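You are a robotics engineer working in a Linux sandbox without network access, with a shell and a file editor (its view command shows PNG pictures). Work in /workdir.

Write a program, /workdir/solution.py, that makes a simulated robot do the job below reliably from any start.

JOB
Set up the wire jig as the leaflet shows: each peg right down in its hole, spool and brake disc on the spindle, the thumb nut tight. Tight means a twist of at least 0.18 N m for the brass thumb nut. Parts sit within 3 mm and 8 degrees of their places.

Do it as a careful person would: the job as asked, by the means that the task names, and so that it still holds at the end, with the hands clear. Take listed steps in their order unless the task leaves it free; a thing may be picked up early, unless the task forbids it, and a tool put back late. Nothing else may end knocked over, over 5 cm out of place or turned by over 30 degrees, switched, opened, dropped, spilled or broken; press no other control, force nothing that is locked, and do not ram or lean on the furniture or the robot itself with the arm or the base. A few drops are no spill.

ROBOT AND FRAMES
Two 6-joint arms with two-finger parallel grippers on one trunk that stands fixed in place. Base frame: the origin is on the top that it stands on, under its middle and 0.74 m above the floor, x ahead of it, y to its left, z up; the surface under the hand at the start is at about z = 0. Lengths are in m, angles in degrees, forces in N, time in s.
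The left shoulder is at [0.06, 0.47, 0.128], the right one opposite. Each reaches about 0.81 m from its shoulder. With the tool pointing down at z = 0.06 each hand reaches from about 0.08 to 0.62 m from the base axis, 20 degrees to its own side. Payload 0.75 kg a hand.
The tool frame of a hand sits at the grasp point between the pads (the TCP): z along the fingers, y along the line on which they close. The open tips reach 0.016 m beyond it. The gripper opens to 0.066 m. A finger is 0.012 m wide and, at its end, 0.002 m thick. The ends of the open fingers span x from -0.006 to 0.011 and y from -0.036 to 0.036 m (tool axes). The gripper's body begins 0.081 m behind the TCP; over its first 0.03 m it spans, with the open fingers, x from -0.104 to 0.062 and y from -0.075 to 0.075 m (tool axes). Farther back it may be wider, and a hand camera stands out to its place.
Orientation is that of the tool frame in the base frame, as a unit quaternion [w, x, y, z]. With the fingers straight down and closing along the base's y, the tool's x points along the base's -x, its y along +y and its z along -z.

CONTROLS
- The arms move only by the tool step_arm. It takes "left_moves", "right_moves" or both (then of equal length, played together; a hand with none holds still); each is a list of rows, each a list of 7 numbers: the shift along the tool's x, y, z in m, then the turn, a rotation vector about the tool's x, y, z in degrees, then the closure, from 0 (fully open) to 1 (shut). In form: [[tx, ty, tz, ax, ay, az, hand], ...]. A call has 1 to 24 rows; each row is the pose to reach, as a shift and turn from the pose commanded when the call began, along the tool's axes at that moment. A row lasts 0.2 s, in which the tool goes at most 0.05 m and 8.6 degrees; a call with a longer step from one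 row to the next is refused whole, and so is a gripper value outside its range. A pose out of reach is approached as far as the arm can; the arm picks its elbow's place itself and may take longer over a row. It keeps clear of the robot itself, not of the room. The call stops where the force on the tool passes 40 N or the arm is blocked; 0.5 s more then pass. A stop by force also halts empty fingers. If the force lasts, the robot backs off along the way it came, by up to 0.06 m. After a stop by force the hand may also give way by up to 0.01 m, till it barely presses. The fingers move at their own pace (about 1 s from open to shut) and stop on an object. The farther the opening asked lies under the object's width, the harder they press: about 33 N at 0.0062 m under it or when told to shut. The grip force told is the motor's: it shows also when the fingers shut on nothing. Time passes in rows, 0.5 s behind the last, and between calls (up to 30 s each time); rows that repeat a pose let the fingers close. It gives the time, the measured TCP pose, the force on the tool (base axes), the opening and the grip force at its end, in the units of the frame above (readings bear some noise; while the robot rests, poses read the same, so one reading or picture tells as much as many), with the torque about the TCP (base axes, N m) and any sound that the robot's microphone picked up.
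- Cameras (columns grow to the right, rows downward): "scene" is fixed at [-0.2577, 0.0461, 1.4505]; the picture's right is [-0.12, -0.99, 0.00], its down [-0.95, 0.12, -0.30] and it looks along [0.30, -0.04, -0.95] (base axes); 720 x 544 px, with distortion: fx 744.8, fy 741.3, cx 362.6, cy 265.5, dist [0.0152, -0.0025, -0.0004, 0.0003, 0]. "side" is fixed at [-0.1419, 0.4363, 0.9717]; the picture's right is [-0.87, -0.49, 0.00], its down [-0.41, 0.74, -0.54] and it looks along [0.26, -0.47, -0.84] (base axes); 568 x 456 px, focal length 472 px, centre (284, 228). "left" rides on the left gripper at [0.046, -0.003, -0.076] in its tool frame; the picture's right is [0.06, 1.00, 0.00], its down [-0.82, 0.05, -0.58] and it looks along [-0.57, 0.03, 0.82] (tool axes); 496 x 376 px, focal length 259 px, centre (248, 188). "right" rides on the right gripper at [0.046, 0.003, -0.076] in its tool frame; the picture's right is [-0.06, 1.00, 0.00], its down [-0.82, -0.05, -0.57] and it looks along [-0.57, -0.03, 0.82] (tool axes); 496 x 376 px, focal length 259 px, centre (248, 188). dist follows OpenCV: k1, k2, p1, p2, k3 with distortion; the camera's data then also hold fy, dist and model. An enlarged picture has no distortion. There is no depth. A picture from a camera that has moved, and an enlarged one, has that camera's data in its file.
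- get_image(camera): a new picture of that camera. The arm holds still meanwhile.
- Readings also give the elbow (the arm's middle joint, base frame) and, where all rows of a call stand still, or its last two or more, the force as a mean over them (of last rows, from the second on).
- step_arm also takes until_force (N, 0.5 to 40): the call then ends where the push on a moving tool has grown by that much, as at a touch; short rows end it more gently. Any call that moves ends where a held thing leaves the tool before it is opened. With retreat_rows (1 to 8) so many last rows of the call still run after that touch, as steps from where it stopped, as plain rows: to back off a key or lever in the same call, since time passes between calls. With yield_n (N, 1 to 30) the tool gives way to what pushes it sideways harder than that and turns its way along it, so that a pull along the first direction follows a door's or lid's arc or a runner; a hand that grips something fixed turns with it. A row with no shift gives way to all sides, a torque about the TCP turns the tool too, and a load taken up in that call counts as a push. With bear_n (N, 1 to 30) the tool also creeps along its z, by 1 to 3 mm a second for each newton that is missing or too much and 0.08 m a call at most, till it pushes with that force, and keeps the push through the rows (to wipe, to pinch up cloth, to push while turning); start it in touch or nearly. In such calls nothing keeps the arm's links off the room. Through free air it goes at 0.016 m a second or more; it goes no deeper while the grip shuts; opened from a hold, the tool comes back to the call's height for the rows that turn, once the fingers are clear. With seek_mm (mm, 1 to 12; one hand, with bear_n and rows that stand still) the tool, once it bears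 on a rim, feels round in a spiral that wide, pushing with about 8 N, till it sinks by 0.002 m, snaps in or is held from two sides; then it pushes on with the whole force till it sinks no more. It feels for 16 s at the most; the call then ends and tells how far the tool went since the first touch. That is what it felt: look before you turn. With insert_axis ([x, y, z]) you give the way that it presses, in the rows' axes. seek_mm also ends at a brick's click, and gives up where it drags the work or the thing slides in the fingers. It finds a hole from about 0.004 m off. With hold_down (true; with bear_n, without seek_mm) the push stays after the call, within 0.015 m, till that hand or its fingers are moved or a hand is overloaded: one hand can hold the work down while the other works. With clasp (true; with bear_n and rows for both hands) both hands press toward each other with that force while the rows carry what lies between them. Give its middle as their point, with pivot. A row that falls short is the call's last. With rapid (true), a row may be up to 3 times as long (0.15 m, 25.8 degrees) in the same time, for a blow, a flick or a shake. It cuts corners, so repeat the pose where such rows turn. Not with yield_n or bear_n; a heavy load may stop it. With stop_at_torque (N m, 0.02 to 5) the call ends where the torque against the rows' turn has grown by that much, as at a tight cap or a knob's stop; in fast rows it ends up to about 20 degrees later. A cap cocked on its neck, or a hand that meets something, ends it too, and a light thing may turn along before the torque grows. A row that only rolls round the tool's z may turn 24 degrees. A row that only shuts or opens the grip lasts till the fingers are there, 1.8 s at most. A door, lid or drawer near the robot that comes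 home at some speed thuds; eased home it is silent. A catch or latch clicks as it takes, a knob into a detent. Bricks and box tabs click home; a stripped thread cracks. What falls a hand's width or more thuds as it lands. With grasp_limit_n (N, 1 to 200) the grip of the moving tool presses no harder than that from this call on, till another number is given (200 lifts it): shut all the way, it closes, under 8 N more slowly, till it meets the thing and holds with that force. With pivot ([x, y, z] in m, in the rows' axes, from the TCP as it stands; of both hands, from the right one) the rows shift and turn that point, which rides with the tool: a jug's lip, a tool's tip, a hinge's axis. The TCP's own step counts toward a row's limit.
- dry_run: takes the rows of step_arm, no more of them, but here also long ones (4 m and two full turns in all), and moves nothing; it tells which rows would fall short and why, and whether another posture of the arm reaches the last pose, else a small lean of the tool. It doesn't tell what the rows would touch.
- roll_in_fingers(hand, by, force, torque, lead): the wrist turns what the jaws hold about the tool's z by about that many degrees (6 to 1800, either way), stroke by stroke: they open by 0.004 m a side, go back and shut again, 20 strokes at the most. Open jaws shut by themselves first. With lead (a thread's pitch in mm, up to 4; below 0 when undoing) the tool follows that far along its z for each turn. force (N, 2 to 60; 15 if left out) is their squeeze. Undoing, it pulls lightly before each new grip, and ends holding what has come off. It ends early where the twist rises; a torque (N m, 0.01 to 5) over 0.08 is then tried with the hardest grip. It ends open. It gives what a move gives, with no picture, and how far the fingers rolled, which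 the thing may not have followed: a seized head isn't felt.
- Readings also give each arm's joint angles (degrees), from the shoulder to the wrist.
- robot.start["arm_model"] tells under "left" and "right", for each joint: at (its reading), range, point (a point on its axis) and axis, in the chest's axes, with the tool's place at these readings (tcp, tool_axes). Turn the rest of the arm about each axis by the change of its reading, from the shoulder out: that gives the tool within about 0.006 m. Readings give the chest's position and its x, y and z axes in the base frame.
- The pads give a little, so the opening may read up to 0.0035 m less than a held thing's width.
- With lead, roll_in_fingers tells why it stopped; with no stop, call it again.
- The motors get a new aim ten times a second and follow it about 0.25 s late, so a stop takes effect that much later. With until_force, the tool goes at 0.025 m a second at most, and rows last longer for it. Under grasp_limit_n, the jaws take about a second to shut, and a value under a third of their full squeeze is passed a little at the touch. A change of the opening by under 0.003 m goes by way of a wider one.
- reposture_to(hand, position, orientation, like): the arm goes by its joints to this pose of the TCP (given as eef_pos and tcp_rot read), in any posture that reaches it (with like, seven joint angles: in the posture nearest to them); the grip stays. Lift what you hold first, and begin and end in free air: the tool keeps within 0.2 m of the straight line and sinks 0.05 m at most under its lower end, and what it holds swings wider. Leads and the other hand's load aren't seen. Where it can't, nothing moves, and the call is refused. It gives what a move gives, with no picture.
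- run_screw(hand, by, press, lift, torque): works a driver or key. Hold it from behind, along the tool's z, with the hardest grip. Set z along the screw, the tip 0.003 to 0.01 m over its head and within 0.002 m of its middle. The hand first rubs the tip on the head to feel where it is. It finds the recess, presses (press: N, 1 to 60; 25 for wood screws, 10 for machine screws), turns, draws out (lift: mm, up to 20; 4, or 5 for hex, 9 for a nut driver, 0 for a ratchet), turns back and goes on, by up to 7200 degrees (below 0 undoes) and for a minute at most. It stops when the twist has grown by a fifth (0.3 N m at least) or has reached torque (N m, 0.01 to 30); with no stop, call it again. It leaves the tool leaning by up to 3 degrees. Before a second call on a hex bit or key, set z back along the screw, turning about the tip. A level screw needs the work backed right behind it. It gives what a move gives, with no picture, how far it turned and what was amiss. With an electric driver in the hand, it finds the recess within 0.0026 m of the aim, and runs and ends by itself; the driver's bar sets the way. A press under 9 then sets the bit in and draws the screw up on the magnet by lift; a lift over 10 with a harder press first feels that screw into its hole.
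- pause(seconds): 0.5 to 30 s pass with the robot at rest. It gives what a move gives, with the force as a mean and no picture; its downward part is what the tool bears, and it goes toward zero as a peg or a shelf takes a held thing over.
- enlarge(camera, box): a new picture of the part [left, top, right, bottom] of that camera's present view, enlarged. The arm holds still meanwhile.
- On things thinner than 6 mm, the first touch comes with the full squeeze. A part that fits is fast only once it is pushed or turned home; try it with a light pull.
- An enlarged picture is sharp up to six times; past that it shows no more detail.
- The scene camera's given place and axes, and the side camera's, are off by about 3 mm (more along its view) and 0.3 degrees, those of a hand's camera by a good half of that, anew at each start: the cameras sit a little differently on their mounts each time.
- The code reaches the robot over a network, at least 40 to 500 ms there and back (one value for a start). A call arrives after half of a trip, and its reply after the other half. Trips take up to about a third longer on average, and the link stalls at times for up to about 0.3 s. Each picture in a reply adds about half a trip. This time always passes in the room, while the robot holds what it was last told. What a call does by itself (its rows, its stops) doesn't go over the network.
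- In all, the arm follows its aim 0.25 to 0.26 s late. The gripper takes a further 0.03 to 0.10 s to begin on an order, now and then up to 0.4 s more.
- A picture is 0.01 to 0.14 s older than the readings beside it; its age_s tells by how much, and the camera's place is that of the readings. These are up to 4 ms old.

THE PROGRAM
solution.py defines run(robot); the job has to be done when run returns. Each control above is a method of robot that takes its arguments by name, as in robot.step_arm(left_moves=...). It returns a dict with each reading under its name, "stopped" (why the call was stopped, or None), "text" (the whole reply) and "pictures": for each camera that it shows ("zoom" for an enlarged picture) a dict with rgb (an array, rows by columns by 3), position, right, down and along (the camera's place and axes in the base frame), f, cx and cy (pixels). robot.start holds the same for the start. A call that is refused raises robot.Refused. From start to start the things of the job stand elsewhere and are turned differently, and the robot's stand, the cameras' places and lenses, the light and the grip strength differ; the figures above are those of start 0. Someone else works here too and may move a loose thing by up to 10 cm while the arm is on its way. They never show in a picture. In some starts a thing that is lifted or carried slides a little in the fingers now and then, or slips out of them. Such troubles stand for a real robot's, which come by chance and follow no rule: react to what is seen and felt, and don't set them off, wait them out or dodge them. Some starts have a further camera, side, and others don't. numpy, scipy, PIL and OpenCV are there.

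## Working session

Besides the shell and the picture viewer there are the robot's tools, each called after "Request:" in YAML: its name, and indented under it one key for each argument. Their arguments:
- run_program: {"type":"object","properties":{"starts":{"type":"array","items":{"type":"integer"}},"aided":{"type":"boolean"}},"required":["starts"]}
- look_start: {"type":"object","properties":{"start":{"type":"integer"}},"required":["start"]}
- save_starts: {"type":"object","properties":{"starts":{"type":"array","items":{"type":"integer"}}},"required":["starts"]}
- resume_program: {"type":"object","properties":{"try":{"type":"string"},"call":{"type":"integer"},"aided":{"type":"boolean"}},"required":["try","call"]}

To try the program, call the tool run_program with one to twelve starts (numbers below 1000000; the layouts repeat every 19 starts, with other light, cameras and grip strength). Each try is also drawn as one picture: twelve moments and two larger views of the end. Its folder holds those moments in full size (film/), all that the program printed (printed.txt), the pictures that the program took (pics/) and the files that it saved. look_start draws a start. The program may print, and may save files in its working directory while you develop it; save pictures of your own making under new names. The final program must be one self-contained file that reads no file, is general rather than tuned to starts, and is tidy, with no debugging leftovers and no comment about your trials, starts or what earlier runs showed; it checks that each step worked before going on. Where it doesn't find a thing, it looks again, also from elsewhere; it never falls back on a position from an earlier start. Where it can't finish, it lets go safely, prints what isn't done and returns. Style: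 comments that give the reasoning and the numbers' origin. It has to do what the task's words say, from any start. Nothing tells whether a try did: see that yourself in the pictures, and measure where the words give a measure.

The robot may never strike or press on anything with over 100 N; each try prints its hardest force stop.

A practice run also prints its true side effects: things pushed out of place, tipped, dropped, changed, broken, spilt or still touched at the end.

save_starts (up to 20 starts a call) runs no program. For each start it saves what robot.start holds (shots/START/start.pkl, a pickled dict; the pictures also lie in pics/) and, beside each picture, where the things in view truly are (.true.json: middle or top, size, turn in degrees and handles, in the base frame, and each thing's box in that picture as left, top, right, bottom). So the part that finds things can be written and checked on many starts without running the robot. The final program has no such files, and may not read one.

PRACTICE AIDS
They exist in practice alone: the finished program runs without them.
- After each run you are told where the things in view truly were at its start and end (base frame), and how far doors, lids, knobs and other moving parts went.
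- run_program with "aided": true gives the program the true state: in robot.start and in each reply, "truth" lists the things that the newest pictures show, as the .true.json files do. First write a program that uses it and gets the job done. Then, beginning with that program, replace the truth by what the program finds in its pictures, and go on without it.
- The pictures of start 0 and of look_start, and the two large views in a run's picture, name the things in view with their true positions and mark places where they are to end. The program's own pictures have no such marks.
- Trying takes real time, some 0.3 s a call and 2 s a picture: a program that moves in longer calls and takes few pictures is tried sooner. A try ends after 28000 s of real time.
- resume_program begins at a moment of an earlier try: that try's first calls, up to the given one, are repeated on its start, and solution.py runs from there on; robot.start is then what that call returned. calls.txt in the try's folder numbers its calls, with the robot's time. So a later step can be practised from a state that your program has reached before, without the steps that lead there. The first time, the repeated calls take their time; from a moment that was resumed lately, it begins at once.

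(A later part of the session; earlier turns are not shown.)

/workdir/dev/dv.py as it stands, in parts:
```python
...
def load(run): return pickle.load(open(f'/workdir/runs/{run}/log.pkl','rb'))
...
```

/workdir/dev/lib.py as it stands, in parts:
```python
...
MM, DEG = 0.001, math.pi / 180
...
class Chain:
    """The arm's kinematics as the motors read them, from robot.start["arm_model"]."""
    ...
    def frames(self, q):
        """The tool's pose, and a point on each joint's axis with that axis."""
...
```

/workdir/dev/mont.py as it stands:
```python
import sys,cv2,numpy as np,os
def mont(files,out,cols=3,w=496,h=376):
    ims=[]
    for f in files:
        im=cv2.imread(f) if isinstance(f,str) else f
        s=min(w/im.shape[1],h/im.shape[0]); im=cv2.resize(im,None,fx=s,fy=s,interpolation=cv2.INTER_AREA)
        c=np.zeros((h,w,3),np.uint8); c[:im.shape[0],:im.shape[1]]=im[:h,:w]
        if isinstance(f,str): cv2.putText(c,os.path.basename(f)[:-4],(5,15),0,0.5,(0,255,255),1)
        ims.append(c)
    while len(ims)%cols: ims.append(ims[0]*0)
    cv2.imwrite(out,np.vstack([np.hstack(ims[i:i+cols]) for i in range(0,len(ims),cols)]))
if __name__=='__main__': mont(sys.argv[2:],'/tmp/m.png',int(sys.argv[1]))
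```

Request:
run_program:
  starts: [19,57,90,220,221,222,223,224,225,226,227,231]

```text
start 19: the program ran to its end; ended at 705 s after 550 calls; force stops 0; side effects: none; picture: runs/026_start19/film.png
truly, at the start (base frame, m): large black peg middle [0.145, 0.293, 0.025], turned -115.0 degrees; large black peg middle [0.149, 0.181, 0.025], turned -115.0 degrees; medium red peg middle [0.078, 0.268, 0.025], turned -115.0 degrees; medium red peg middle [0.19, 0.272, 0.025], turned -115.0 degrees; medium red peg middle [0.103, 0.202, 0.025], turned -115.0 degrees; small white peg middle [0.099, 0.314, 0.025], turned -115.0 degrees; small white peg middle [0.169, 0.227, 0.025], turned -115.0 degrees; small white peg middle [0.058, 0.223, 0.025], turned -115.0 degrees; small white peg middle [0.124, 0.248, 0.025], turned -115.0 degrees; jig wire spool middle [0.017, -0.218, 0.013], turned -88.0 degrees; brake disc middle [0.195, -0.263, 0.005], turned 74.0 degrees; brass thumb nut middle [0.122, -0.251, 0.007], turned 94.0 degrees; brass wire spool middle [0.48, -0.545, 0.013], turned -90.0 degrees; copper wire spool middle [0.51, -0.465, 0.013], turned -90.0 degrees; peg block middle [0.124, 0.248, 0.011], turned -115.0 degrees
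truly, at the end (base frame, m): large black peg middle [0.207, -0.047, 0.03], turned -130.0 degrees; large black peg middle [0.207, 0.017, 0.03], turned -116.0 degrees; medium red peg middle [0.111, -0.015, 0.03], turned -136.0 degrees; medium red peg middle [0.175, -0.079, 0.03], turned -129.0 degrees; medium red peg middle [0.175, 0.049, 0.03], turned -118.0 degrees; small white peg middle [0.143, 0.017, 0.03], turned -115.0 degrees; small white peg middle [0.143, -0.047, 0.03], turned -129.0 degrees; small white peg middle [0.175, -0.015, 0.03], turned -99.0 degrees; small white peg middle [0.239, -0.015, 0.03], turned -114.0 degrees; jig wire spool middle [0.175, -0.143, 0.031], turned -103.0 degrees; brake disc middle [0.175, -0.143, 0.049], turned 89.0 degrees; brass thumb nut middle [0.175, -0.143, 0.061], turned 69.0 degrees; peg block middle [0.124, 0.247, 0.011], turned -114.0 degrees; brass wire spool middle [0.48, -0.545, 0.013], turned -90.0 degrees; copper wire spool middle [0.51, -0.465, 0.013], turned -90.0 degrees
Trouble: the right arm was stopped: stopped in row 24 (right hand): the held thing left the tool; the commanded pose is now the measured one.
All parts are seen in their places, and the thumb nut is tight.

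start 57: the program ran to its end; ended at 649 s after 511 calls; force stops 0; side effects: none; picture: runs/026_start57/film.png
truly, at the start (base frame, m): large black peg middle [0.145, 0.293, 0.025], turned -115.0 degrees; large black peg middle [0.149, 0.181, 0.025], turned -115.0 degrees; medium red peg middle [0.078, 0.268, 0.025], turned -115.0 degrees; medium red peg middle [0.19, 0.272, 0.025], turned -115.0 degrees; medium red peg middle [0.103, 0.202, 0.025], turned -115.0 degrees; small white peg middle [0.099, 0.314, 0.025], turned -115.0 degrees; small white peg middle [0.169, 0.227, 0.025], turned -115.0 degrees; small white peg middle [0.058, 0.223, 0.025], turned -115.0 degrees; small white peg middle [0.124, 0.248, 0.025], turned -115.0 degrees; jig wire spool middle [0.017, -0.218, 0.013], turned -88.0 degrees; brake disc middle [0.195, -0.263, 0.005], turned 74.0 degrees; brass thumb nut middle [0.122, -0.251, 0.007], turned 94.0 degrees; brass wire spool middle [0.48, -0.545, 0.013], turned -90.0 degrees; copper wire spool middle [0.51, -0.465, 0.013], turned -90.0 degrees; peg block middle [0.124, 0.248, 0.011], turned -115.0 degrees
truly, at the end (base frame, m): large black peg middle [0.207, 0.017, 0.03], turned -130.0 degrees; large black peg middle [0.207, -0.047, 0.03], turned -114.0 degrees; medium red peg middle [0.175, 0.049, 0.03], turned -99.0 degrees; medium red peg middle [0.175, -0.079, 0.03], turned -129.0 degrees; medium red peg middle [0.111, -0.015, 0.03], turned -131.0 degrees; small white peg middle [0.143, -0.047, 0.03], turned -115.0 degrees; small white peg middle [0.175, -0.015, 0.03], turned -130.0 degrees; small white peg middle [0.143, 0.017, 0.03], turned -100.0 degrees; small white peg middle [0.239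, -0.015, 0.03], turned -115.0 degrees; jig wire spool middle [0.175, -0.143, 0.031], turned -119.0 degrees; brake disc middle [0.175, -0.143, 0.049], turned 89.0 degrees; brass thumb nut middle [0.175, -0.143, 0.061], turned 75.0 degrees; peg block middle [0.124, 0.247, 0.011], turned -114.0 degrees; brass wire spool middle [0.48, -0.545, 0.013], turned -90.0 degrees; copper wire spool middle [0.51, -0.465, 0.013], turned -90.0 degrees
All parts are seen in their places, and the thumb nut is tight.

start 90: the program ran to its end; ended at 928 s after 547 calls; force stops 0; side effects: none; picture: runs/026_start90/film.png
truly, at the start (base frame, m): large black peg middle [0.147, 0.326, 0.025], turned -71.0 degrees; large black peg middle [0.227, 0.247, 0.025], turned -71.0 degrees; medium red peg middle [0.116, 0.262, 0.025], turned -71.0 degrees; medium red peg middle [0.195, 0.342, 0.025], turned -71.0 degrees; medium red peg middle [0.179, 0.231, 0.025], turned -71.0 degrees; small white peg middle [0.1, 0.31, 0.025], turned -71.0 degrees; small white peg middle [0.211, 0.294, 0.025], turned -71.0 degrees; small white peg middle [0.132, 0.215, 0.025], turned -71.0 degrees; small white peg middle [0.163, 0.278, 0.025], turned -71.0 degrees; jig wire spool middle [0.112, -0.267, 0.013], turned -90.0 degrees; brake disc middle [0.337, -0.284, 0.005], turned -75.0 degrees; brass thumb nut middle [0.24, -0.27, 0.007], turned -70.0 degrees; brass wire spool middle [0.48, -0.495, 0.013], turned -90.0 degrees; copper wire spool middle [0.51, -0.415, 0.013], turned -90.0 degrees; peg block middle [0.163, 0.278, 0.011], turned -71.0 degrees; stepped side panel middle [0.305, -0.873, 0.106], turned -90.0 degrees
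truly, at the end (base frame, m): large black peg middle [0.207, 0.003, 0.03], turned -86.0 degrees; large black peg middle [0.207, 0.067, 0.03], turned -87.0 degrees; medium red peg middle [0.111, 0.035, 0.03], turned -84.0 degrees; medium red peg middle [0.175, 0.099, 0.03], turned -101.0 degrees; medium red peg middle [0.175, -0.029, 0.03], turned -87.0 degrees; small white peg middle [0.143, 0.003, 0.03], turned -65.0 degrees; small white peg middle [0.143, 0.067, 0.03], turned -101.0 degrees; small white peg middle [0.239, 0.035, 0.03], turned -72.0 degrees; small white peg middle [0.175, 0.035, 0.03], turned -87.0 degrees; jig wire spool middle [0.175, -0.093, 0.031], turned -90.0 degrees; brake disc middle [0.175, -0.093, 0.049], turned -30.0 degrees; brass thumb nut middle [0.175, -0.093, 0.061], turned -57.0 degrees; peg block middle [0.164, 0.278, 0.011], turned -71.0 degrees; brass wire spool middle [0.48, -0.495, 0.013], turned -90.0 degrees; copper wire spool middle [0.51, -0.415, 0.013], turned -90.0 degrees; black earring card middle [0.171, -0.843, 0.039], turned -90.0 degrees
All parts are seen in their places, and the thumb nut is tight.

start 220: the program ran to its end; ended at 741 s after 497 calls; force stops 0; side effects: none; picture: runs/026_start220/film.png
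truly, at the start (base frame, m): large black peg middle [0.328, 0.331, 0.025], turned -104.0 degrees; large black peg middle [0.351, 0.221, 0.025], turned -104.0 degrees; medium red peg middle [0.267, 0.295, 0.025], turned -104.0 degrees; medium red peg middle [0.376, 0.318, 0.025], turned -104.0 degrees; medium red peg middle [0.303, 0.234, 0.025], turned -104.0 degrees; small white peg middle [0.28, 0.343, 0.025], turned -104.0 degrees; small white peg middle [0.364, 0.27, 0.025], turned -104.0 degrees; small white peg middle [0.255, 0.246, 0.025], turned -104.0 degrees; small white peg middle [0.316, 0.282, 0.025], turned -104.0 degrees; jig wire spool middle [0.117, -0.165, 0.013], turned -97.0 degrees; brake disc middle [0.288, -0.238, 0.005], turned -57.0 degrees; brass thumb nut middle [0.194, -0.308, 0.007], turned -162.0 degrees; brass wire spool middle [0.53, -0.495, 0.013], turned -90.0 degrees; copper wire spool middle [0.56, -0.415, 0.013], turned -90.0 degrees; peg block middle [0.316, 0.282, 0.011], turned -104.0 degrees
truly, at the end (base frame, m): large black peg middle [0.257, 0.067, 0.03], turned -135.0 degrees; large black peg middle [0.257, 0.003, 0.03], turned -134.0 degrees; medium red peg middle [0.225, 0.099, 0.03], turned -119.0 degrees; medium red peg middle [0.225, -0.029, 0.03], turned -150.0 degrees; medium red peg middle [0.161, 0.035, 0.03], turned -134.0 degrees; small white peg middle [0.289, 0.035, 0.03], turned -138.0 degrees; small white peg middle [0.193, 0.067, 0.03], turned -150.0 degrees; small white peg middle [0.225, 0.035, 0.03], turned -134.0 degrees; small white peg middle [0.193, 0.003, 0.03], turned -150.0 degrees; jig wire spool middle [0.225, -0.092, 0.031], turned -112.0 degrees; brake disc middle [0.225, -0.093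, 0.049], turned -42.0 degrees; brass thumb nut middle [0.225, -0.093, 0.061], turned -165.0 degrees; peg block middle [0.315, 0.283, 0.011], turned -105.0 degrees; brass wire spool middle [0.53, -0.495, 0.013], turned -90.0 degrees; copper wire spool middle [0.56, -0.415, 0.013], turned -90.0 degrees
All parts are seen in their places, and the thumb nut is tight.

start 221: the program ran to its end; ended at 698 s after 541 calls; force stops 0; side effects: none; picture: runs/026_start221/film.png
truly, at the start (base frame, m): large black peg middle [0.327, 0.226, 0.025], turned -96.0 degrees; large black peg middle [0.366, 0.121, 0.025], turned -96.0 degrees; medium red peg middle [0.272, 0.182, 0.025], turned -96.0 degrees; medium red peg middle [0.376, 0.221, 0.025], turned -96.0 degrees; medium red peg middle [0.316, 0.127, 0.025], turned -96.0 degrees; small white peg middle [0.277, 0.232, 0.025], turned -96.0 degrees; small white peg middle [0.371, 0.171, 0.025], turned -96.0 degrees; small white peg middle [0.266, 0.132, 0.025], turned -96.0 degrees; small white peg middle [0.321, 0.176, 0.025], turned -96.0 degrees; jig wire spool middle [0.173, -0.315, 0.013], turned -64.0 degrees; brake disc middle [0.268, -0.317, 0.005], turned 180.0 degrees; brass thumb nut middle [0.281, -0.251, 0.007], turned -94.0 degrees; leaflet middle [0.487, -0.147, 0.133], turned -84.0 degrees; peg block middle [0.321, 0.176, 0.011], turned -96.0 degrees
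truly, at the end (base frame, m): large black peg middle [0.257, 0.017, 0.03], turned -111.0 degrees; large black peg middle [0.257, -0.047, 0.03], turned -98.0 degrees; medium red peg middle [0.225, 0.049, 0.03], turned -111.0 degrees; medium red peg middle [0.225, -0.079, 0.03], turned -126.0 degrees; medium red peg middle [0.161, -0.015, 0.03], turned -119.0 degrees; small white peg middle [0.289, -0.015, 0.03], turned -112.0 degrees; small white peg middle [0.225, -0.015, 0.03], turned -142.0 degrees; small white peg middle [0.193, -0.047, 0.03], turned -111.0 degrees; small white peg middle [0.193, 0.017, 0.03], turned -126.0 degrees; jig wire spool middle [0.225, -0.143, 0.031], turned -64.0 degrees; brake disc middle [0.225, -0.143, 0.049], turned -150.0 degrees; brass thumb nut middle [0.225, -0.143, 0.061], turned -95.0 degrees; brass wire spool middle [0.53, -0.545, 0.013], turned -90.0 degrees; peg block middle [0.322, 0.176, 0.011], turned -97.0 degrees; copper wire spool middle [0.56, -0.465, 0.013], turned -90.0 degrees; leaflet middle [0.487, -0.147, 0.133], turned -84.0 degrees
All parts are seen in their places, and the thumb nut is tight.

start 222: the program ran to its end; ended at 714 s after 496 calls; force stops 0; side effects: none; picture: runs/026_start222/film.png
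truly, at the start (base frame, m): large black peg middle [0.216, 0.268, 0.025], turned -88.0 degrees; large black peg middle [0.27, 0.17, 0.025], turned -88.0 degrees; medium red peg middle [0.168, 0.217, 0.025], turned -88.0 degrees; medium red peg middle [0.266, 0.27, 0.025], turned -88.0 degrees; medium red peg middle [0.22, 0.169, 0.025], turned -88.0 degrees; small white peg middle [0.166, 0.267, 0.025], turned -88.0 degrees; small white peg middle [0.268, 0.22, 0.025], turned -88.0 degrees; small white peg middle [0.17, 0.167, 0.025], turned -88.0 degrees; small white peg middle [0.218, 0.218, 0.025], turned -88.0 degrees; jig wire spool middle [0.109, -0.211, 0.013], turned 26.0 degrees; brake disc middle [0.344, -0.273, 0.005], turned -96.0 degrees; brass thumb nut middle [0.388, -0.358, 0.007], turned 58.0 degrees; leaflet middle [0.535, 0.068, 0.133], turned -77.0 degrees; peg block middle [0.218, 0.218, 0.011], turned -88.0 degrees
truly, at the end (base frame, m): large black peg middle [0.357, -0.047, 0.03], turned -105.0 degrees; large black peg middle [0.357, 0.017, 0.03], turned -88.0 degrees; medium red peg middle [0.261, -0.015, 0.03], turned -88.0 degrees; medium red peg middle [0.325, 0.049, 0.03], turned -103.0 degrees; medium red peg middle [0.325, -0.079, 0.03], turned -88.0 degrees; small white peg middle [0.293, -0.047, 0.03], turned -88.0 degrees; small white peg middle [0.293, 0.017, 0.03], turned -104.0 degrees; small white peg middle [0.389, -0.015, 0.03], turned -73.0 degrees; small white peg middle [0.325, -0.015, 0.03], turned -88.0 degrees; jig wire spool middle [0.325, -0.143, 0.031], turned 0.0 degrees; brake disc middle [0.325, -0.144, 0.049], turned -81.0 degrees; brass thumb nut middle [0.325, -0.143, 0.061], turned 74.0 degrees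; peg block middle [0.218, 0.218, 0.011], turned -88.0 degrees
All parts are seen in their places, and the thumb nut is tight.

start 223: the program ran to its end; ended at 806 s after 534 calls; force stops 0; side effects: none; picture: runs/026_start223/film.png
truly, at the start (base frame, m): large black peg middle [0.147, 0.326, 0.025], turned -71.0 degrees; large black peg middle [0.227, 0.247, 0.025], turned -71.0 degrees; medium red peg middle [0.116, 0.262, 0.025], turned -71.0 degrees; medium red peg middle [0.195, 0.342, 0.025], turned -71.0 degrees; medium red peg middle [0.179, 0.231, 0.025], turned -71.0 degrees; small white peg middle [0.1, 0.31, 0.025], turned -71.0 degrees; small white peg middle [0.211, 0.294, 0.025], turned -71.0 degrees; small white peg middle [0.132, 0.215, 0.025], turned -71.0 degrees; small white peg middle [0.163, 0.278, 0.025], turned -71.0 degrees; jig wire spool middle [0.112, -0.267, 0.013], turned -90.0 degrees; brake disc middle [0.337, -0.284, 0.005], turned -75.0 degrees; brass thumb nut middle [0.24, -0.27, 0.007], turned -70.0 degrees; brass wire spool middle [0.48, -0.495, 0.013], turned -90.0 degrees; copper wire spool middle [0.51, -0.415, 0.013], turned -90.0 degrees; peg block middle [0.163, 0.278, 0.011], turned -71.0 degrees; leaflet middle [0.405, 0.035, 0.133], turned -87.0 degrees
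truly, at the end (base frame, m): large black peg middle [0.207, 0.003, 0.03], turned -86.0 degrees; large black peg middle [0.207, 0.067, 0.03], turned -87.0 degrees; medium red peg middle [0.111, 0.035, 0.03], turned -85.0 degrees; medium red peg middle [0.175, -0.029, 0.03], turned -101.0 degrees; medium red peg middle [0.175, 0.099, 0.03], turned -86.0 degrees; small white peg middle [0.143, 0.067, 0.03], turned -71.0 degrees; small white peg middle [0.143, 0.003, 0.03], turned -102.0 degrees; small white peg middle [0.239, 0.035, 0.03], turned -71.0 degrees; small white peg middle [0.175, 0.035, 0.03], turned -87.0 degrees; jig wire spool middle [0.175, -0.093, 0.031], turned -90.0 degrees; brake disc middle [0.175, -0.093, 0.049], turned -30.0 degrees; brass thumb nut middle [0.175, -0.093, 0.061], turned -57.0 degrees; peg block middle [0.163, 0.277, 0.011], turned -72.0 degrees; brass wire spool middle [0.48, -0.495, 0.013], turned -90.0 degrees; copper wire spool middle [0.51, -0.415, 0.013], turned -90.0 degrees; black earring card middle [0.171, -0.843, 0.039], turned -90.0 degrees
All parts are seen in their places, and the thumb nut is tight.

start 224: the program ran to its end; ended at 1051 s after 586 calls; force stops 0; side effects: none; picture: runs/026_start224/film.png
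truly, at the start (base frame, m): large black peg middle [0.405, 0.35, 0.025], turned -74.0 degrees; large black peg middle [0.481, 0.268, 0.025], turned -74.0 degrees; medium red peg middle [0.371, 0.288, 0.025], turned -74.0 degrees; medium red peg middle [0.453, 0.364, 0.025], turned -74.0 degrees; medium red peg middle [0.433, 0.254, 0.025], turned -74.0 degrees; small white peg middle [0.357, 0.336, 0.025], turned -74.0 degrees; small white peg middle [0.467, 0.316, 0.025], turned -74.0 degrees; small white peg middle [0.385, 0.24, 0.025], turned -74.0 degrees; small white peg middle [0.419, 0.302, 0.025], turned -74.0 degrees; jig wire spool middle [0.274, -0.169, 0.013], turned -24.0 degrees; brake disc middle [0.449, -0.131, 0.005], turned -94.0 degrees; brass thumb nut middle [0.474, -0.333, 0.007], turned 38.0 degrees; brass wire spool middle [0.63, -0.445, 0.013], turned -90.0 degrees; peg block middle [0.419, 0.302, 0.011], turned -74.0 degrees; copper wire spool middle [0.66, -0.365, 0.013], turned -90.0 degrees; black earring card middle [0.321, -0.793, 0.039], turned -90.0 degrees
truly, at the end (base frame, m): large black peg middle [0.357, 0.117, 0.03], turned -104.0 degrees; large black peg middle [0.357, 0.053, 0.03], turned -89.0 degrees; medium red peg middle [0.261, 0.085, 0.03], turned -105.0 degrees; medium red peg middle [0.325, 0.021, 0.03], turned -119.0 degrees; medium red peg middle [0.325, 0.149, 0.03], turned -89.0 degrees; small white peg middle [0.293, 0.117, 0.03], turned -104.0 degrees; small white peg middle [0.325, 0.085, 0.03], turned -119.0 degrees; small white peg middle [0.293, 0.053, 0.03], turned -104.0 degrees; small white peg middle [0.389, 0.085, 0.03], turned -89.0 degrees; jig wire spool middle [0.325, -0.043, 0.031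], turned -24.0 degrees; brake disc middle [0.325, -0.043, 0.049], turned -68.0 degrees; brass thumb nut middle [0.325, -0.043, 0.061], turned 60.0 degrees; peg block middle [0.419, 0.301, 0.011], turned -73.0 degrees; white earring card middle [0.241, -0.793, 0.039], turned -90.0 degrees; brown earring card middle [0.281, -0.793, 0.039], turned -90.0 degrees; black earring card middle [0.321, -0.793, 0.039], turned -90.0 degrees
Trouble: the brake disc is no longer where it was.
All parts are seen in their places, and the thumb nut is tight.

start 225: the program ran to its end; ended at 786 s after 530 calls; force stops 0; side effects: none; picture: runs/026_start225/film.png
truly, at the start (base frame, m): large black peg middle [0.12, 0.26, 0.025], turned -102.0 degrees; large black peg middle [0.149, 0.152, 0.025], turned -102.0 degrees; medium red peg middle [0.061, 0.221, 0.025], turned -102.0 degrees; medium red peg middle [0.169, 0.25, 0.025], turned -102.0 degrees; medium red peg middle [0.1, 0.162, 0.025], turned -102.0 degrees; small white peg middle [0.071, 0.27, 0.025], turned -102.0 degrees; small white peg middle [0.159, 0.201, 0.025], turned -102.0 degrees; small white peg middle [0.051, 0.172, 0.025], turned -102.0 degrees; small white peg middle [0.11, 0.211, 0.025], turned -102.0 degrees; jig wire spool middle [0.113, -0.245, 0.013], turned -93.0 degrees; brake disc middle [0.344, -0.333, 0.005], turned 61.0 degrees; brass thumb nut middle [0.042, -0.303, 0.007], turned -139.0 degrees; brass wire spool middle [0.48, -0.545, 0.013], turned -90.0 degrees; copper wire spool middle [0.51, -0.465, 0.013], turned -90.0 degrees; peg block middle [0.11, 0.211, 0.011], turned -102.0 degrees; leaflet middle [0.388, -0.078, 0.133], turned -89.0 degrees
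truly, at the end (base frame, m): large black peg middle [0.207, 0.017, 0.03], turned -101.0 degrees; large black peg middle [0.207, -0.047, 0.03], turned -102.0 degrees; medium red peg middle [0.111, -0.015, 0.03], turned -101.0 degrees; medium red peg middle [0.175, -0.079, 0.03], turned -117.0 degrees; medium red peg middle [0.175, 0.049, 0.03], turned -86.0 degrees; small white peg middle [0.071, 0.269, 0.025], turned -102.0 degrees; small white peg middle [0.158, 0.2, 0.025], turned -102.0 degrees; small white peg middle [0.051, 0.171, 0.025], turned -102.0 degrees; small white peg middle [0.143, 0.017, 0.03], turned -101.0 degrees; jig wire spool middle [0.175, -0.143, 0.031], turned -93.0 degrees; brake disc middle [0.175, -0.143, 0.049], turned -90.0 degrees; brass thumb nut middle [0.175, -0.143, 0.061], turned 170.0 degrees; brass wire spool middle [0.48, -0.545, 0.013], turned -90.0 degrees; copper wire spool middle [0.51, -0.465, 0.013], turned -90.0 degrees; peg block middle [0.109, 0.21, 0.011], turned -102.0 degrees; leaflet middle [0.388, -0.078, 0.133], turned -89.0 degrees
Trouble: the left arm was stopped: stopped in row 12 (left hand): the arm was blocked (upper arm on something outside); the commanded pose is now the measured one.
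Trouble: the left arm was stopped: stopped in row 18 (left hand): the arm was blocked (upper arm on something outside); the commanded pose is now the measured one.
Trouble: the left arm was stopped: stopped in row 18 (left hand): the arm was blocked (upper arm on something outside); the commanded pose is now the measured one.
Trouble: the left arm was stopped: stopped in row 18 (left hand): the arm was blocked (upper arm on something outside); the commanded pose is now the measured one.
Trouble: the left arm was stopped: stopped in row 4 (left hand): the arm was blocked (upper arm on something outside); the commanded pose is now the measured one.
Trouble: the left arm was stopped: stopped in row 11 (left hand): the arm was blocked (upper arm on something outside); the commanded pose is now the measured one.
Trouble: the left arm was stopped: stopped in row 11 (left hand): the arm was blocked (upper arm on something outside); the commanded pose is now the measured one.
Trouble: the left arm was stopped: stopped in row 11 (left hand): the arm was blocked (upper arm on something outside); the commanded pose is now the measured one.
Trouble: the left arm was stopped: stopped in row 2 (left hand): the arm was blocked (upper arm on something outside); the commanded pose is now the measured one.
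Trouble: the left arm was stopped: stopped in row 12 (left hand): the arm was blocked (upper arm on something outside); the commanded pose is now the measured one.
Trouble: the left arm was stopped: stopped in row 12 (left hand): the arm was blocked (upper arm on something outside); the commanded pose is now the measured one.
Trouble: the left arm was stopped: stopped in row 12 (left hand): the arm was blocked (upper arm on something outside); the commanded pose is now the measured one.
Not done: white peg, white peg, white peg

start 226: the program ran to its end; ended at 762 s after 521 calls; force stops 0; side effects: none; picture: runs/026_start226/film.png
truly, at the start (base frame, m): large black peg middle [0.28, 0.264, 0.025], turned -123.0 degrees; large black peg middle [0.267, 0.153, 0.025], turned -123.0 degrees; medium red peg middle [0.211, 0.249, 0.025], turned -123.0 degrees; medium red peg middle [0.322, 0.237, 0.025], turned -123.0 degrees; medium red peg middle [0.225, 0.18, 0.025], turned -123.0 degrees; small white peg middle [0.238, 0.291, 0.025], turned -123.0 degrees; small white peg middle [0.295, 0.195, 0.025], turned -123.0 degrees; small white peg middle [0.184, 0.207, 0.025], turned -123.0 degrees; small white peg middle [0.253, 0.222, 0.025], turned -123.0 degrees; jig wire spool middle [0.18, -0.176, 0.013], turned -124.0 degrees; brake disc middle [0.371, -0.25, 0.005], turned -64.0 degrees; brass thumb nut middle [0.469, -0.42, 0.007], turned -149.0 degrees; peg block middle [0.253, 0.222, 0.011], turned -123.0 degrees; leaflet middle [0.567, 0.003, 0.133], turned -89.0 degrees
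truly, at the end (base frame, m): large black peg middle [0.357, 0.017, 0.03], turned -138.0 degrees; large black peg middle [0.357, -0.047, 0.03], turned -123.0 degrees; medium red peg middle [0.261, -0.015, 0.03], turned -138.0 degrees; medium red peg middle [0.325, -0.079, 0.03], turned -138.0 degrees; medium red peg middle [0.325, 0.049, 0.03], turned -124.0 degrees; small white peg middle [0.293, -0.047, 0.03], turned -138.0 degrees; small white peg middle [0.389, -0.015, 0.03], turned -137.0 degrees; small white peg middle [0.325, -0.015, 0.03], turned -123.0 degrees; small white peg middle [0.293, 0.017, 0.03], turned -138.0 degrees; jig wire spool middle [0.325, -0.143, 0.031], turned -153.0 degrees; brake disc middle [0.325, -0.143, 0.049], turned -49.0 degrees; brass thumb nut middle [0.325, -0.143, 0.061], turned -121.0 degrees; peg block middle [0.254, 0.221, 0.011], turned -123.0 degrees
All parts are seen in their places, and the thumb nut is tight.

start 227: the program ran to its end; ended at 665 s after 513 calls; force stops 0; side effects: none; picture: runs/026_start227/film.png
truly, at the start (base frame, m): large black peg middle [0.256, 0.295, 0.025], turned -74.0 degrees; large black peg middle [0.332, 0.213, 0.025], turned -74.0 degrees; medium red peg middle [0.222, 0.233, 0.025], turned -74.0 degrees; medium red peg middle [0.304, 0.309, 0.025], turned -74.0 degrees; medium red peg middle [0.284, 0.199, 0.025], turned -74.0 degrees; small white peg middle [0.208, 0.281, 0.025], turned -74.0 degrees; small white peg middle [0.318, 0.261, 0.025], turned -74.0 degrees; small white peg middle [0.236, 0.185, 0.025], turned -74.0 degrees; small white peg middle [0.27, 0.247, 0.025], turned -74.0 degrees; jig wire spool middle [0.238, -0.257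, 0.013], turned 119.0 degrees; brake disc middle [0.319, -0.3, 0.005], turned 139.0 degrees; brass thumb nut middle [0.401, -0.385, 0.007], turned 77.0 degrees; brass wire spool middle [0.58, -0.545, 0.013], turned -90.0 degrees; copper wire spool middle [0.61, -0.465, 0.013], turned -90.0 degrees; peg block middle [0.27, 0.247, 0.011], turned -74.0 degrees; leaflet middle [0.562, -0.118, 0.133], turned -87.0 degrees
truly, at the end (base frame, m): large black peg middle [0.307, 0.017, 0.03], turned -89.0 degrees; large black peg middle [0.307, -0.047, 0.03], turned -89.0 degrees; medium red peg middle [0.275, -0.079, 0.03], turned -87.0 degrees; medium red peg middle [0.211, -0.015, 0.03], turned -119.0 degrees; medium red peg middle [0.275, 0.049, 0.03], turned -89.0 degrees; small white peg middle [0.339, -0.015, 0.03], turned -74.0 degrees; small white peg middle [0.243, 0.017, 0.03], turned -104.0 degrees; small white peg middle [0.275, -0.015, 0.03], turned -71.0 degrees; small white peg middle [0.243, -0.047, 0.03], turned -104.0 degrees; jig wire spool middle [0.275, -0.143, 0.031], turned 135.0 degrees; brake disc middle [0.275, -0.143, 0.049], turned 169.0 degrees; brass thumb nut middle [0.275, -0.143, 0.061], turned 107.0 degrees; peg block middle [0.27, 0.247, 0.011], turned -74.0 degrees; brass wire spool middle [0.58, -0.545, 0.013], turned -90.0 degrees; copper wire spool middle [0.61, -0.465, 0.013], turned -90.0 degrees
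All parts are seen in their places, and the thumb nut is tight.

start 231: the program ran to its end; ended at 874 s after 574 calls; force stops 0; side effects: none; picture: runs/026_start231/film.png
truly, at the start (base frame, m): large black peg middle [0.329, 0.305, 0.025], turned -78.0 degrees; large black peg middle [0.398, 0.217, 0.025], turned -78.0 degrees; medium red peg middle [0.29, 0.246, 0.025], turned -78.0 degrees; medium red peg middle [0.378, 0.315, 0.025], turned -78.0 degrees; medium red peg middle [0.35, 0.207, 0.025], turned -78.0 degrees; small white peg middle [0.28, 0.294, 0.025], turned -78.0 degrees; small white peg middle [0.388, 0.266, 0.025], turned -78.0 degrees; small white peg middle [0.322, 0.139, 0.006], turned 11.0 degrees; small white peg middle [0.339, 0.256, 0.025], turned -78.0 degrees; jig wire spool middle [0.198, -0.316, 0.013], turned 34.0 degrees; brake disc middle [0.368, -0.321, 0.005], turned 31.0 degrees; brass thumb nut middle [0.208, -0.432, 0.007], turned -78.0 degrees; brass wire spool middle [0.58, -0.545, 0.013], turned -90.0 degrees; peg block middle [0.339, 0.256, 0.011], turned -78.0 degrees; copper wire spool middle [0.61, -0.465, 0.013], turned -90.0 degrees
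truly, at the end (base frame, m): large black peg middle [0.307, 0.017, 0.03], turned -108.0 degrees; large black peg middle [0.307, -0.047, 0.03], turned -108.0 degrees; medium red peg middle [0.211, -0.015, 0.03], turned -107.0 degrees; medium red peg middle [0.275, -0.079, 0.03], turned -108.0 degrees; medium red peg middle [0.275, 0.049, 0.03], turned -93.0 degrees; small white peg middle [0.275, -0.015, 0.03], turned -108.0 degrees; small white peg middle [0.243, 0.017, 0.03], turned -109.0 degrees; small white peg middle [0.339, -0.015, 0.03], turned 93.0 degrees; small white peg middle [0.243, -0.047, 0.03], turned -123.0 degrees; jig wire spool middle [0.275, -0.143, 0.031], turned 48.0 degrees; brake disc middle [0.275, -0.143, 0.049], turned 61.0 degrees; brass thumb nut middle [0.275, -0.143, 0.061], turned -55.0 degrees; peg block middle [0.339, 0.256, 0.011], turned -78.0 degrees; brass wire spool middle [0.58, -0.545, 0.013], turned -90.0 degrees; copper wire spool middle [0.61, -0.465, 0.013], turned -90.0 degrees
All parts are seen in their places, and the thumb nut is tight.
```

```bash
cd /workdir/dev; cat > b12.py <<'E'
from dv import *
run=sys.argv[1]
S=pickle.load(open('/workdir/shots/0/start.pkl','rb')); C={s:Chain(S,s) for s in('left','right')}
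for e in load(run):
    if e['kind']=='move' and e['r']['stopped'] and 'torque' not in e['r']['stopped']:
        T,j,_=C[e['side']].frames(e['q'])
        print(e['r']['time'],e['tag'],(e['q']/DEG).round(),(e['aims'][-1]/DEG).round(),'tcp',(T[:3,3]*1e3).round(),'elbow',(j[2]*1e3).round(),e['r'][e['side']+'_contact_force'],e['r']['stopped'][:80])
E
python3 b12.py 026_start225; grep -n "TROUBLE" -B6 ../runs/026_start225/dbg.txt | head -60
```

```text
269.7 locate [ 98. -29. 143.   2.  66.  52.] [ 99. -33. 146.   2.  65.  55.] tcp [ 28. 289. 100.] elbow [ 73. 564. 419.] [0.9, 3.0, -3.4] stopped in row 12 (left hand): the arm was blocked (upper arm on something outsi
285.0 locate [ 97. -30. 123.   0.  86.  64.] [ 99. -32. 146.   2.  65.  54.] tcp [ 32. 266. 202.] elbow [ 72. 565. 418.] [1.2, 3.0, -5.2] stopped in row 18 (left hand): the arm was blocked (upper arm on something outsi
300.5 locate [ 98. -29. 122.  -0.  87.  65.] [ 99. -32. 146.   2.  65.  54.] tcp [ 33. 265. 206.] elbow [ 72. 564. 419.] [2.9, 3.3, -4.7] stopped in row 18 (left hand): the arm was blocked (upper arm on something outsi
315.8 locate [ 98. -29. 123.   0.  86.  64.] [ 99. -32. 146.   2.  65.  54.] tcp [ 30. 265. 201.] elbow [ 73. 563. 419.] [1.3, -0.1, -4.4] stopped in row 18 (left hand): the arm was blocked (upper arm on something outsi
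317.3 locate [ 98. -29. 133.   1.  77.  61.] [ 99. -33. 146.   2.  65.  54.] tcp [ 27. 276. 149.] elbow [ 73. 562. 419.] [2.2, 1.5, -4.8] stopped in row 4 (left hand): the arm was blocked (upper arm on something outsid
330.0 locate [ 98. -29. 142.   2.  65.  55.] [ 99. -33. 146.   2.  65.  54.] tcp [ 28. 286. 101.] elbow [ 73. 562. 419.] [1.1, 2.7, -4.2] stopped in row 11 (left hand): the arm was blocked (upper arm on something outsi
342.5 locate [ 97. -30. 144.   2.  65.  54.] [ 99. -33. 146.   2.  65.  54.] tcp [ 32. 291.  97.] elbow [ 72. 566. 418.] [0.5, 4.8, -2.6] stopped in row 11 (left hand): the arm was blocked (upper arm on something outsi
354.8 locate [ 98. -29. 142.   1.  65.  55.] [ 99. -33. 146.   2.  65.  54.] tcp [ 30. 285. 101.] elbow [ 73. 563. 419.] [2.0, 3.7, -2.5] stopped in row 11 (left hand): the arm was blocked (upper arm on something outsi
356.1 locate [ 98. -29. 144.   1.  66.  54.] [ 99. -33. 146.   2.  65.  54.] tcp [ 30. 296.  92.] elbow [ 73. 563. 419.] [1.9, -1.1, -4.3] stopped in row 2 (left hand): the arm was blocked (upper arm on something outsid
369.1 locate [ 98. -29. 142.   1.  65.  56.] [ 99. -33. 146.   2.  65.  54.] tcp [ 31. 284. 103.] elbow [ 73. 564. 419.] [2.8, 1.8, -3.7] stopped in row 12 (left hand): the arm was blocked (upper arm on something outsi
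381.9 locate [ 98. -29. 143.   1.  64.  55.] [ 99. -33. 146.   2.  65.  54.] tcp [ 31. 287.  97.] elbow [ 73. 564. 419.] [2.0, 3.3, -2.9] stopped in row 12 (left hand): the arm was blocked (upper arm on something outsi
394.7 locate [ 98. -29. 143.   1.  65.  56.] [ 99. -33. 146.   2.  65.  54.] tcp [ 32. 286. 100.] elbow [ 73. 564. 419.] [2.3, 2.7, -3.9] stopped in row 12 (left hand): the arm was blocked (upper arm on something outsi
92-dab 0 [0. 0.] [ 0.07  0.11 -5.86] [0.2, -1.8, 3.1]
93-push [ 0.08 -0.56 -0.61] [1.5, -4.2, 9.8]
94-hold 0.52 [ 0.18 -0.01 -0.4 ] 0.35 10.60
95-sight 10 [ 0.05 -0.07 -0.01] [ 0.05 -0.06 -0.01]
96-seated white peg 0.83 [ 0.12  0.12 -0.61] 0.66 [0.04 0.58 1.  ] True 265.80
97-== white peg 0 265.80
98:TROUBLE the left arm was stopped: stopped in row 12 (left hand): the arm was blocked (upper arm on something outside); the commanded pose is now the measured one
99-== white peg 1 269.70
100-sight 13 [-0.13  0.01  0.  ] [-0.12  0.01 -0.01]
101-seated white peg 0.00 [0. 0. 0.] 0.00 [0.15 0.41 4.32] True 273.70
102-sight 11 [0.43 0.23 0.03] [0.18 0.1  0.02]
103-seated white peg 0.00 [0. 0. 0.] 0.00 [-0.24  0.49  3.67] True 280.00
104:TROUBLE the left arm was stopped: stopped in row 18 (left hand): the arm was blocked (upper arm on something outside); the commanded pose is now the measured one
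105-== white peg 2 285.00
106-sight 12 [ 0.13 -0.13  0.04] [ 0.12 -0.1   0.03]
107-seated white peg 0.00 [0. 0. 0.] 0.00 [-0.05  0.06  3.71] True 289.20
108-sight 10 [-0.06 -0.19 -0.23] [ 0.02 -0.16 -0.22]
109-seated white peg 0.00 [0. 0. 0.] 0.00 [-0.05 -0.03  3.96] True 295.50
110:TROUBLE the left arm was stopped: stopped in row 18 (left hand): the arm was blocked (upper arm on something outside); the commanded pose is now the measured one
111-== white peg 3 300.50
112-sight 11 [ 0.04 -0.    0.03] [0.04 0.   0.02]
113-seated white peg 0.00 [0. 0. 0.] 0.01 [0.29 0.13 3.72] True 304.50
114-sight 11 [-0.09 -0.01  0.09] [-0.07  0.    0.09]
115-seated white peg 0.00 [0. 0. 0.] 0.00 [-0.07 -0.01  3.75] True 310.80
116:TROUBLE the left arm was stopped: stopped in row 18 (left hand): the arm was blocked (upper arm on something outside); the commanded pose is now the measured one
117-== white peg 0 315.80
118:TROUBLE the left arm was stopped: stopped in row 4 (left hand): the arm was blocked (upper arm on something outside); the commanded pose is now the measured one
119-== white peg 1 317.30
120-sight 14 [-0.11 -0.02 -0.11] [-0.1  -0.02 -0.1 ]
121-seated white peg 0.00 [0. 0. 0.] 0.00 [-0.02  0.1   4.04] True 321.40
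122-sight 13 [ 0.06 -0.05 -0.13] [ 0.06 -0.03 -0.13]
123-seated white peg 0.00 [0. 0. 0.] 0.00 [0.25 0.11 3.51] True 326.20
124:TROUBLE the left arm was stopped: stopped in row 11 (left hand): the arm was blocked (upper arm on something outside); the commanded pose is now the measured one
125-== white peg 2 330.00
126-sight 16 [ 0.04 -0.15  0.03] [ 0.04 -0.13  0.02]
127-seated white peg 0.00 [0. 0. 0.] 0.00 [-0.05  0.05  3.63] True 333.80
128-sight 13 [-0.07 -0.03  0.09] [-0.06 -0.03  0.09]
129-seated white peg 0.00 [0. 0. 0.] 0.00 [0.33 0.02 3.54] True 338.70
130:TROUBLE the left arm was stopped: stopped in row 11 (left hand): the arm was blocked (upper arm on something outside); the commanded pose is now the measured one
131-== white peg 3 342.50
132-sight 15 [ 0.13 -0.13 -0.12] [ 0.12 -0.11 -0.11]
133-seated white peg 0.00 [0. 0. 0.] 0.01 [-0.46 -0.14  3.99] True 346.30
134-sight 14 [-0.02  0.07  0.31] [-0.01  0.06  0.29]
135-seated white peg 0.00 [0. 0. 0.] 0.00 [-0.06  0.02  3.63] True 351.10
136:TROUBLE the left arm was stopped: stopped in row 11 (left hand): the arm was blocked (upper arm on something outside); the commanded pose is now the measured one
137-== white peg 0 354.80
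138:TROUBLE the left arm was stopped: stopped in row 2 (left hand): the arm was blocked (upper arm on something outside); the commanded pose is now the measured one
139-== white peg 1 356.10
140-sight 10 [-0.09 -0.06  0.3 ] [-0.09 -0.05  0.29]
141-seated white peg 0.00 [0. 0. 0.] 0.00 [0.2  0.15 3.75] True 360.30
142-sight 11 [ 0.16  0.21 -0.19] [ 0.14  0.18 -0.18]
143-seated white peg 0.00 [-0.53  0.11 -0.83] 0.01 [ 0.17  0.27 11.  ] True 365.10
144:TROUBLE the left arm was stopped: stopped in row 12 (left hand): the arm was blocked (upper arm on something outside); the commanded pose is now the measured one
145-== white peg 2 369.10
146-sight 10 [ 0.13  0.11 -0.1 ] [ 0.12  0.1  -0.09]
147-seated white peg 0.00 [ 0.17 -0.13  0.31] 0.00 [-0.02  0.07  4.09] True 373.10
148-sight 12 [ 0.18  0.1  -0.02] [ 0.16  0.09 -0.02]
149-seated white peg 0.01 [0.18 0.03 0.22] 0.01 [ 0.01 -0.29  9.19] True 377.90
150:TROUBLE the left arm was stopped: stopped in row 12 (left hand): the arm was blocked (upper arm on something outside); the commanded pose is now the measured one
151-== white peg 3 381.90
```

View /workdir/runs/026_start225/film.png

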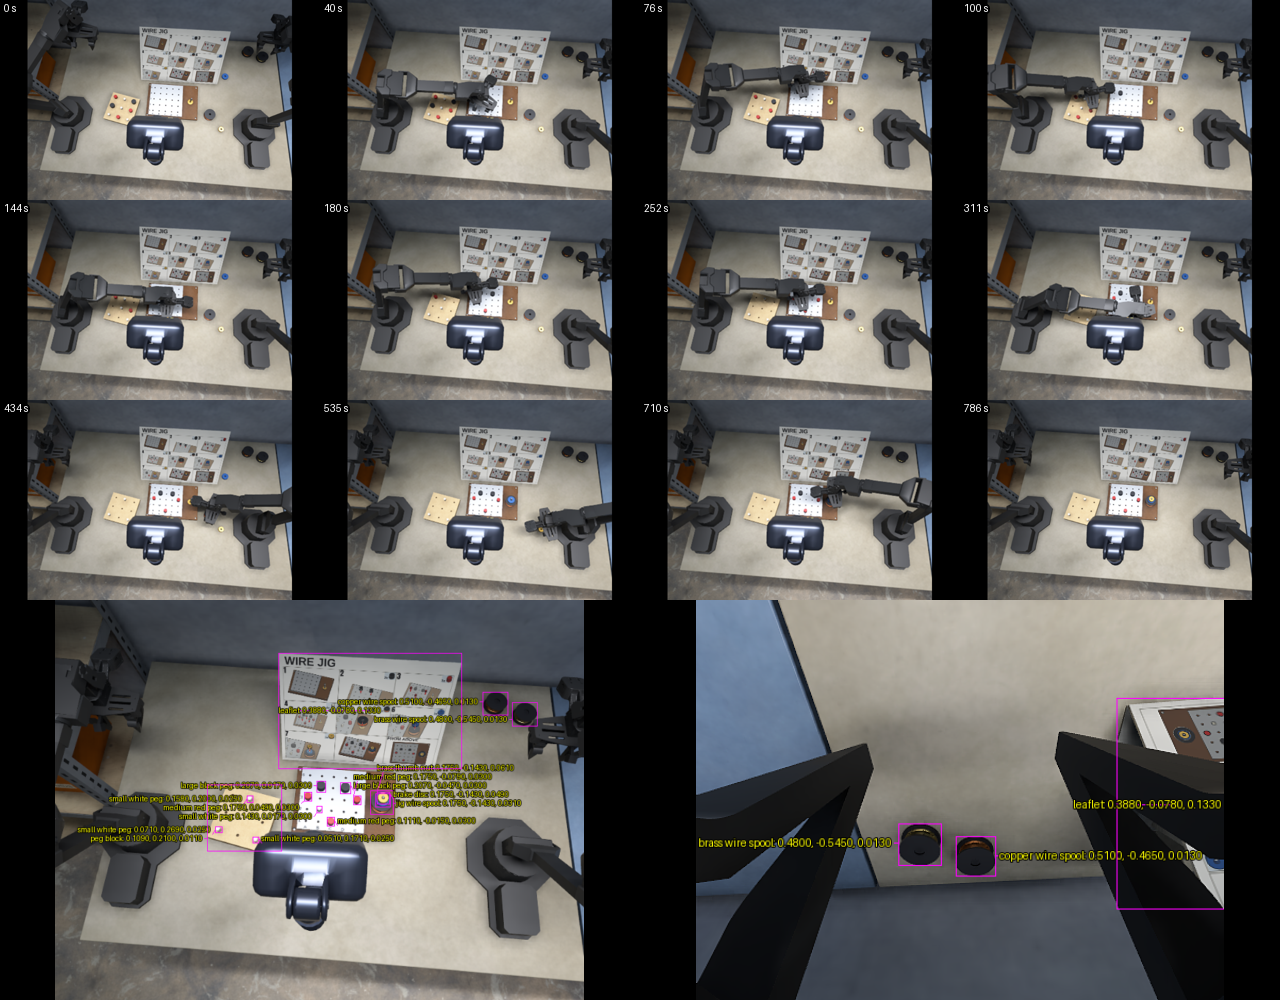

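```bash
cd /workdir/dev; cat > b13.py <<'E'
from dv import *
import glob,os
S=pickle.load(open('/workdir/shots/0/start.pkl','rb')); C={s:Chain(S,s) for s in('left','right')}
for d in sorted(glob.glob('/workdir/runs/0[12][906]_*')):
    run=os.path.basename(d)
    if run[:3] not in('019','020','026'): continue
    out=[]
    M=[e for e in load(run) if e['kind']=='move']
    for side in('left','right'):
        E=[(C[side].frames(q)[1][2],e['tag']) for e in M if e['side']==side for q in [e['q']]]
        P=np.array([p for p,_ in E]); k=np.abs(P[:,1]).argmax(); i=P[:,0].argmin()
        g=[abs(p[1]) for p,t in E if t in('pick','thread')]
        out.append(f"{side} y {abs(P[k,1])*1e3:.0f} {E[k][1]:9} grasp {max(g)*1e3:.0f}  x {P[i,0]*1e3:4.0f} {E[i][1]:9}")
    print(run,int(run.split('start')[1])%19,'\t',' | '.join(out),flush=True)
E
python3 b13.py; ls ../shots | tr '\n' ' '; python3 - <<'E'
import pickle,cv2,numpy as np,os
ims=[]
L=sorted(int(s) for s in os.listdir('/workdir/shots') if s.isdigit())
for s in L[:20]:
    p=pickle.load(open(f'/workdir/shots/{s}/start.pkl','rb'))['pictures']['scene']['rgb']
    im=cv2.resize(np.array(p,np.uint8),(400,300),interpolation=cv2.INTER_AREA); im=(255*(im/255)**.7).astype(np.uint8); cv2.putText(im,str(s),(5,290),0,.8,(255,255,0),2); ims.append(im)
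cv2.imwrite('/tmp/m.png',np.vstack([np.hstack(ims[i:i+5]) for i in range(0,20,5)])[...,::-1])
E
```

```text
019_start5 5 	 left y 515 locate    grasp 487  x  -64 verify    | right y 500 locate    grasp 452  x  -70 verify   
019_start54 16 	 left y 604 locate    grasp 540  x  -60 verify    | right y 563 pick      grasp 563  x  -60 prepare  
019_start7 7 	 left y 526 locate    grasp 485  x  -61 prepare   | right y 577 pick      grasp 577  x  -63 verify   
019_start9 9 	 left y 496 locate    grasp 452  x  -60 prepare   | right y 586 locate    grasp 522  x  -69 locate   
020_start191 1 	 left y 603 locate    grasp 547  x  -61 prepare   | right y 589 pick      grasp 589  x  -60 verify   
020_start192 2 	 left y 525 locate    grasp 499  x  -60 prepare   | right y 560 locate    grasp 467  x  -59 verify   
020_start193 3 	 left y 492 locate    grasp 456  x  -61 prepare   | right y 553 locate    grasp 506  x  -62 prepare  
020_start194 4 	 left y 584 locate    grasp 556  x  -72 verify    | right y 491 locate    grasp 449  x  -64 prepare  
020_start196 6 	 left y 516 locate    grasp 487  x  -66 verify    | right y 477 locate    grasp 431  x  -73 verify   
020_start198 8 	 left y 527 locate    grasp 488  x  -63 verify    | right y 470 prepare   grasp 432  x  -67 verify   
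020_start200 10 	 left y 505 locate    grasp 470  x  -75 verify    | right y 557 locate    grasp 496  x  -72 locate   
020_start201 11 	 left y 501 locate    grasp 475  x  -61 prepare   | right y 556 locate    grasp 511  x  -65 verify   
020_start202 12 	 left y 476 locate    grasp 436  x  -75 verify    | right y 574 locate    grasp 529  x  -65 verify   
020_start203 13 	 left y 559 locate    grasp 530  x  -63 verify    | right y 509 locate    grasp 458  x  -63 prepare  
020_start204 14 	 left y 595 locate    grasp 583  x  -69 verify    | right y 578 locate    grasp 515  x  -64 verify   
020_start205 15 	 left y 475 verify    grasp 444  x  -69 verify    | right y 469 prepare   grasp 422  x  -67 verify   
026_start19 0 	 left y 607 locate    grasp 586  x  -79 verify    | right y 561 locate    grasp 495  x  -73 verify   
026_start220 11 	 left y 505 locate    grasp 474  x  -59 prepare   | right y 510 pick      grasp 510  x  -65 verify   
026_start221 12 	 left y 476 locate    grasp 435  x  -76 verify    | right y 532 pick      grasp 532  x  -66 verify   
026_start222 13 	 left y 555 locate    grasp 529  x  -63 verify    | right y 512 locate    grasp 458  x  -62 verify   
026_start223 14 	 left y 591 locate    grasp 580  x  -70 verify    | right y 560 locate    grasp 517  x  -62 verify   
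026_start224 15 	 left y 480 verify    grasp 443  x  -62 verify    | right y 470 prepare   grasp 421  x  -64 locate   
026_start225 16 	 left y 576 locate    grasp 518  x  -66 locate    | right y 559 pick      grasp 559  x  -58 prepare  
026_start226 17 	 left y 519 locate    grasp 503  x  -66 verify    | right y 470 verify    grasp 453  x  -65 verify   
026_start227 18 	 left y 535 locate    grasp 488  x  -61 prepare   | right y 499 locate    grasp 456  x  -62 verify   
026_start231 3 	 left y 492 locate    grasp 457  x  -65 verify    | right y 548 locate    grasp 506  x  -69 locate   
026_start57 0 	 left y 604 locate    grasp 585  x  -68 verify    | right y 546 locate    grasp 498  x  -63 verify   
026_start90 14 	 left y 594 locate    grasp 582  x  -73 calibrate | right y 518 pick      grasp 518  x  -64 locate   
0 1 10 109 11 111 114 12 13 130 14 15 16 17 18 19 2 20 3 33 35 38 39 4 5 52 54 57 58 6 7 71 73 76 8 9 90 92 95 
```

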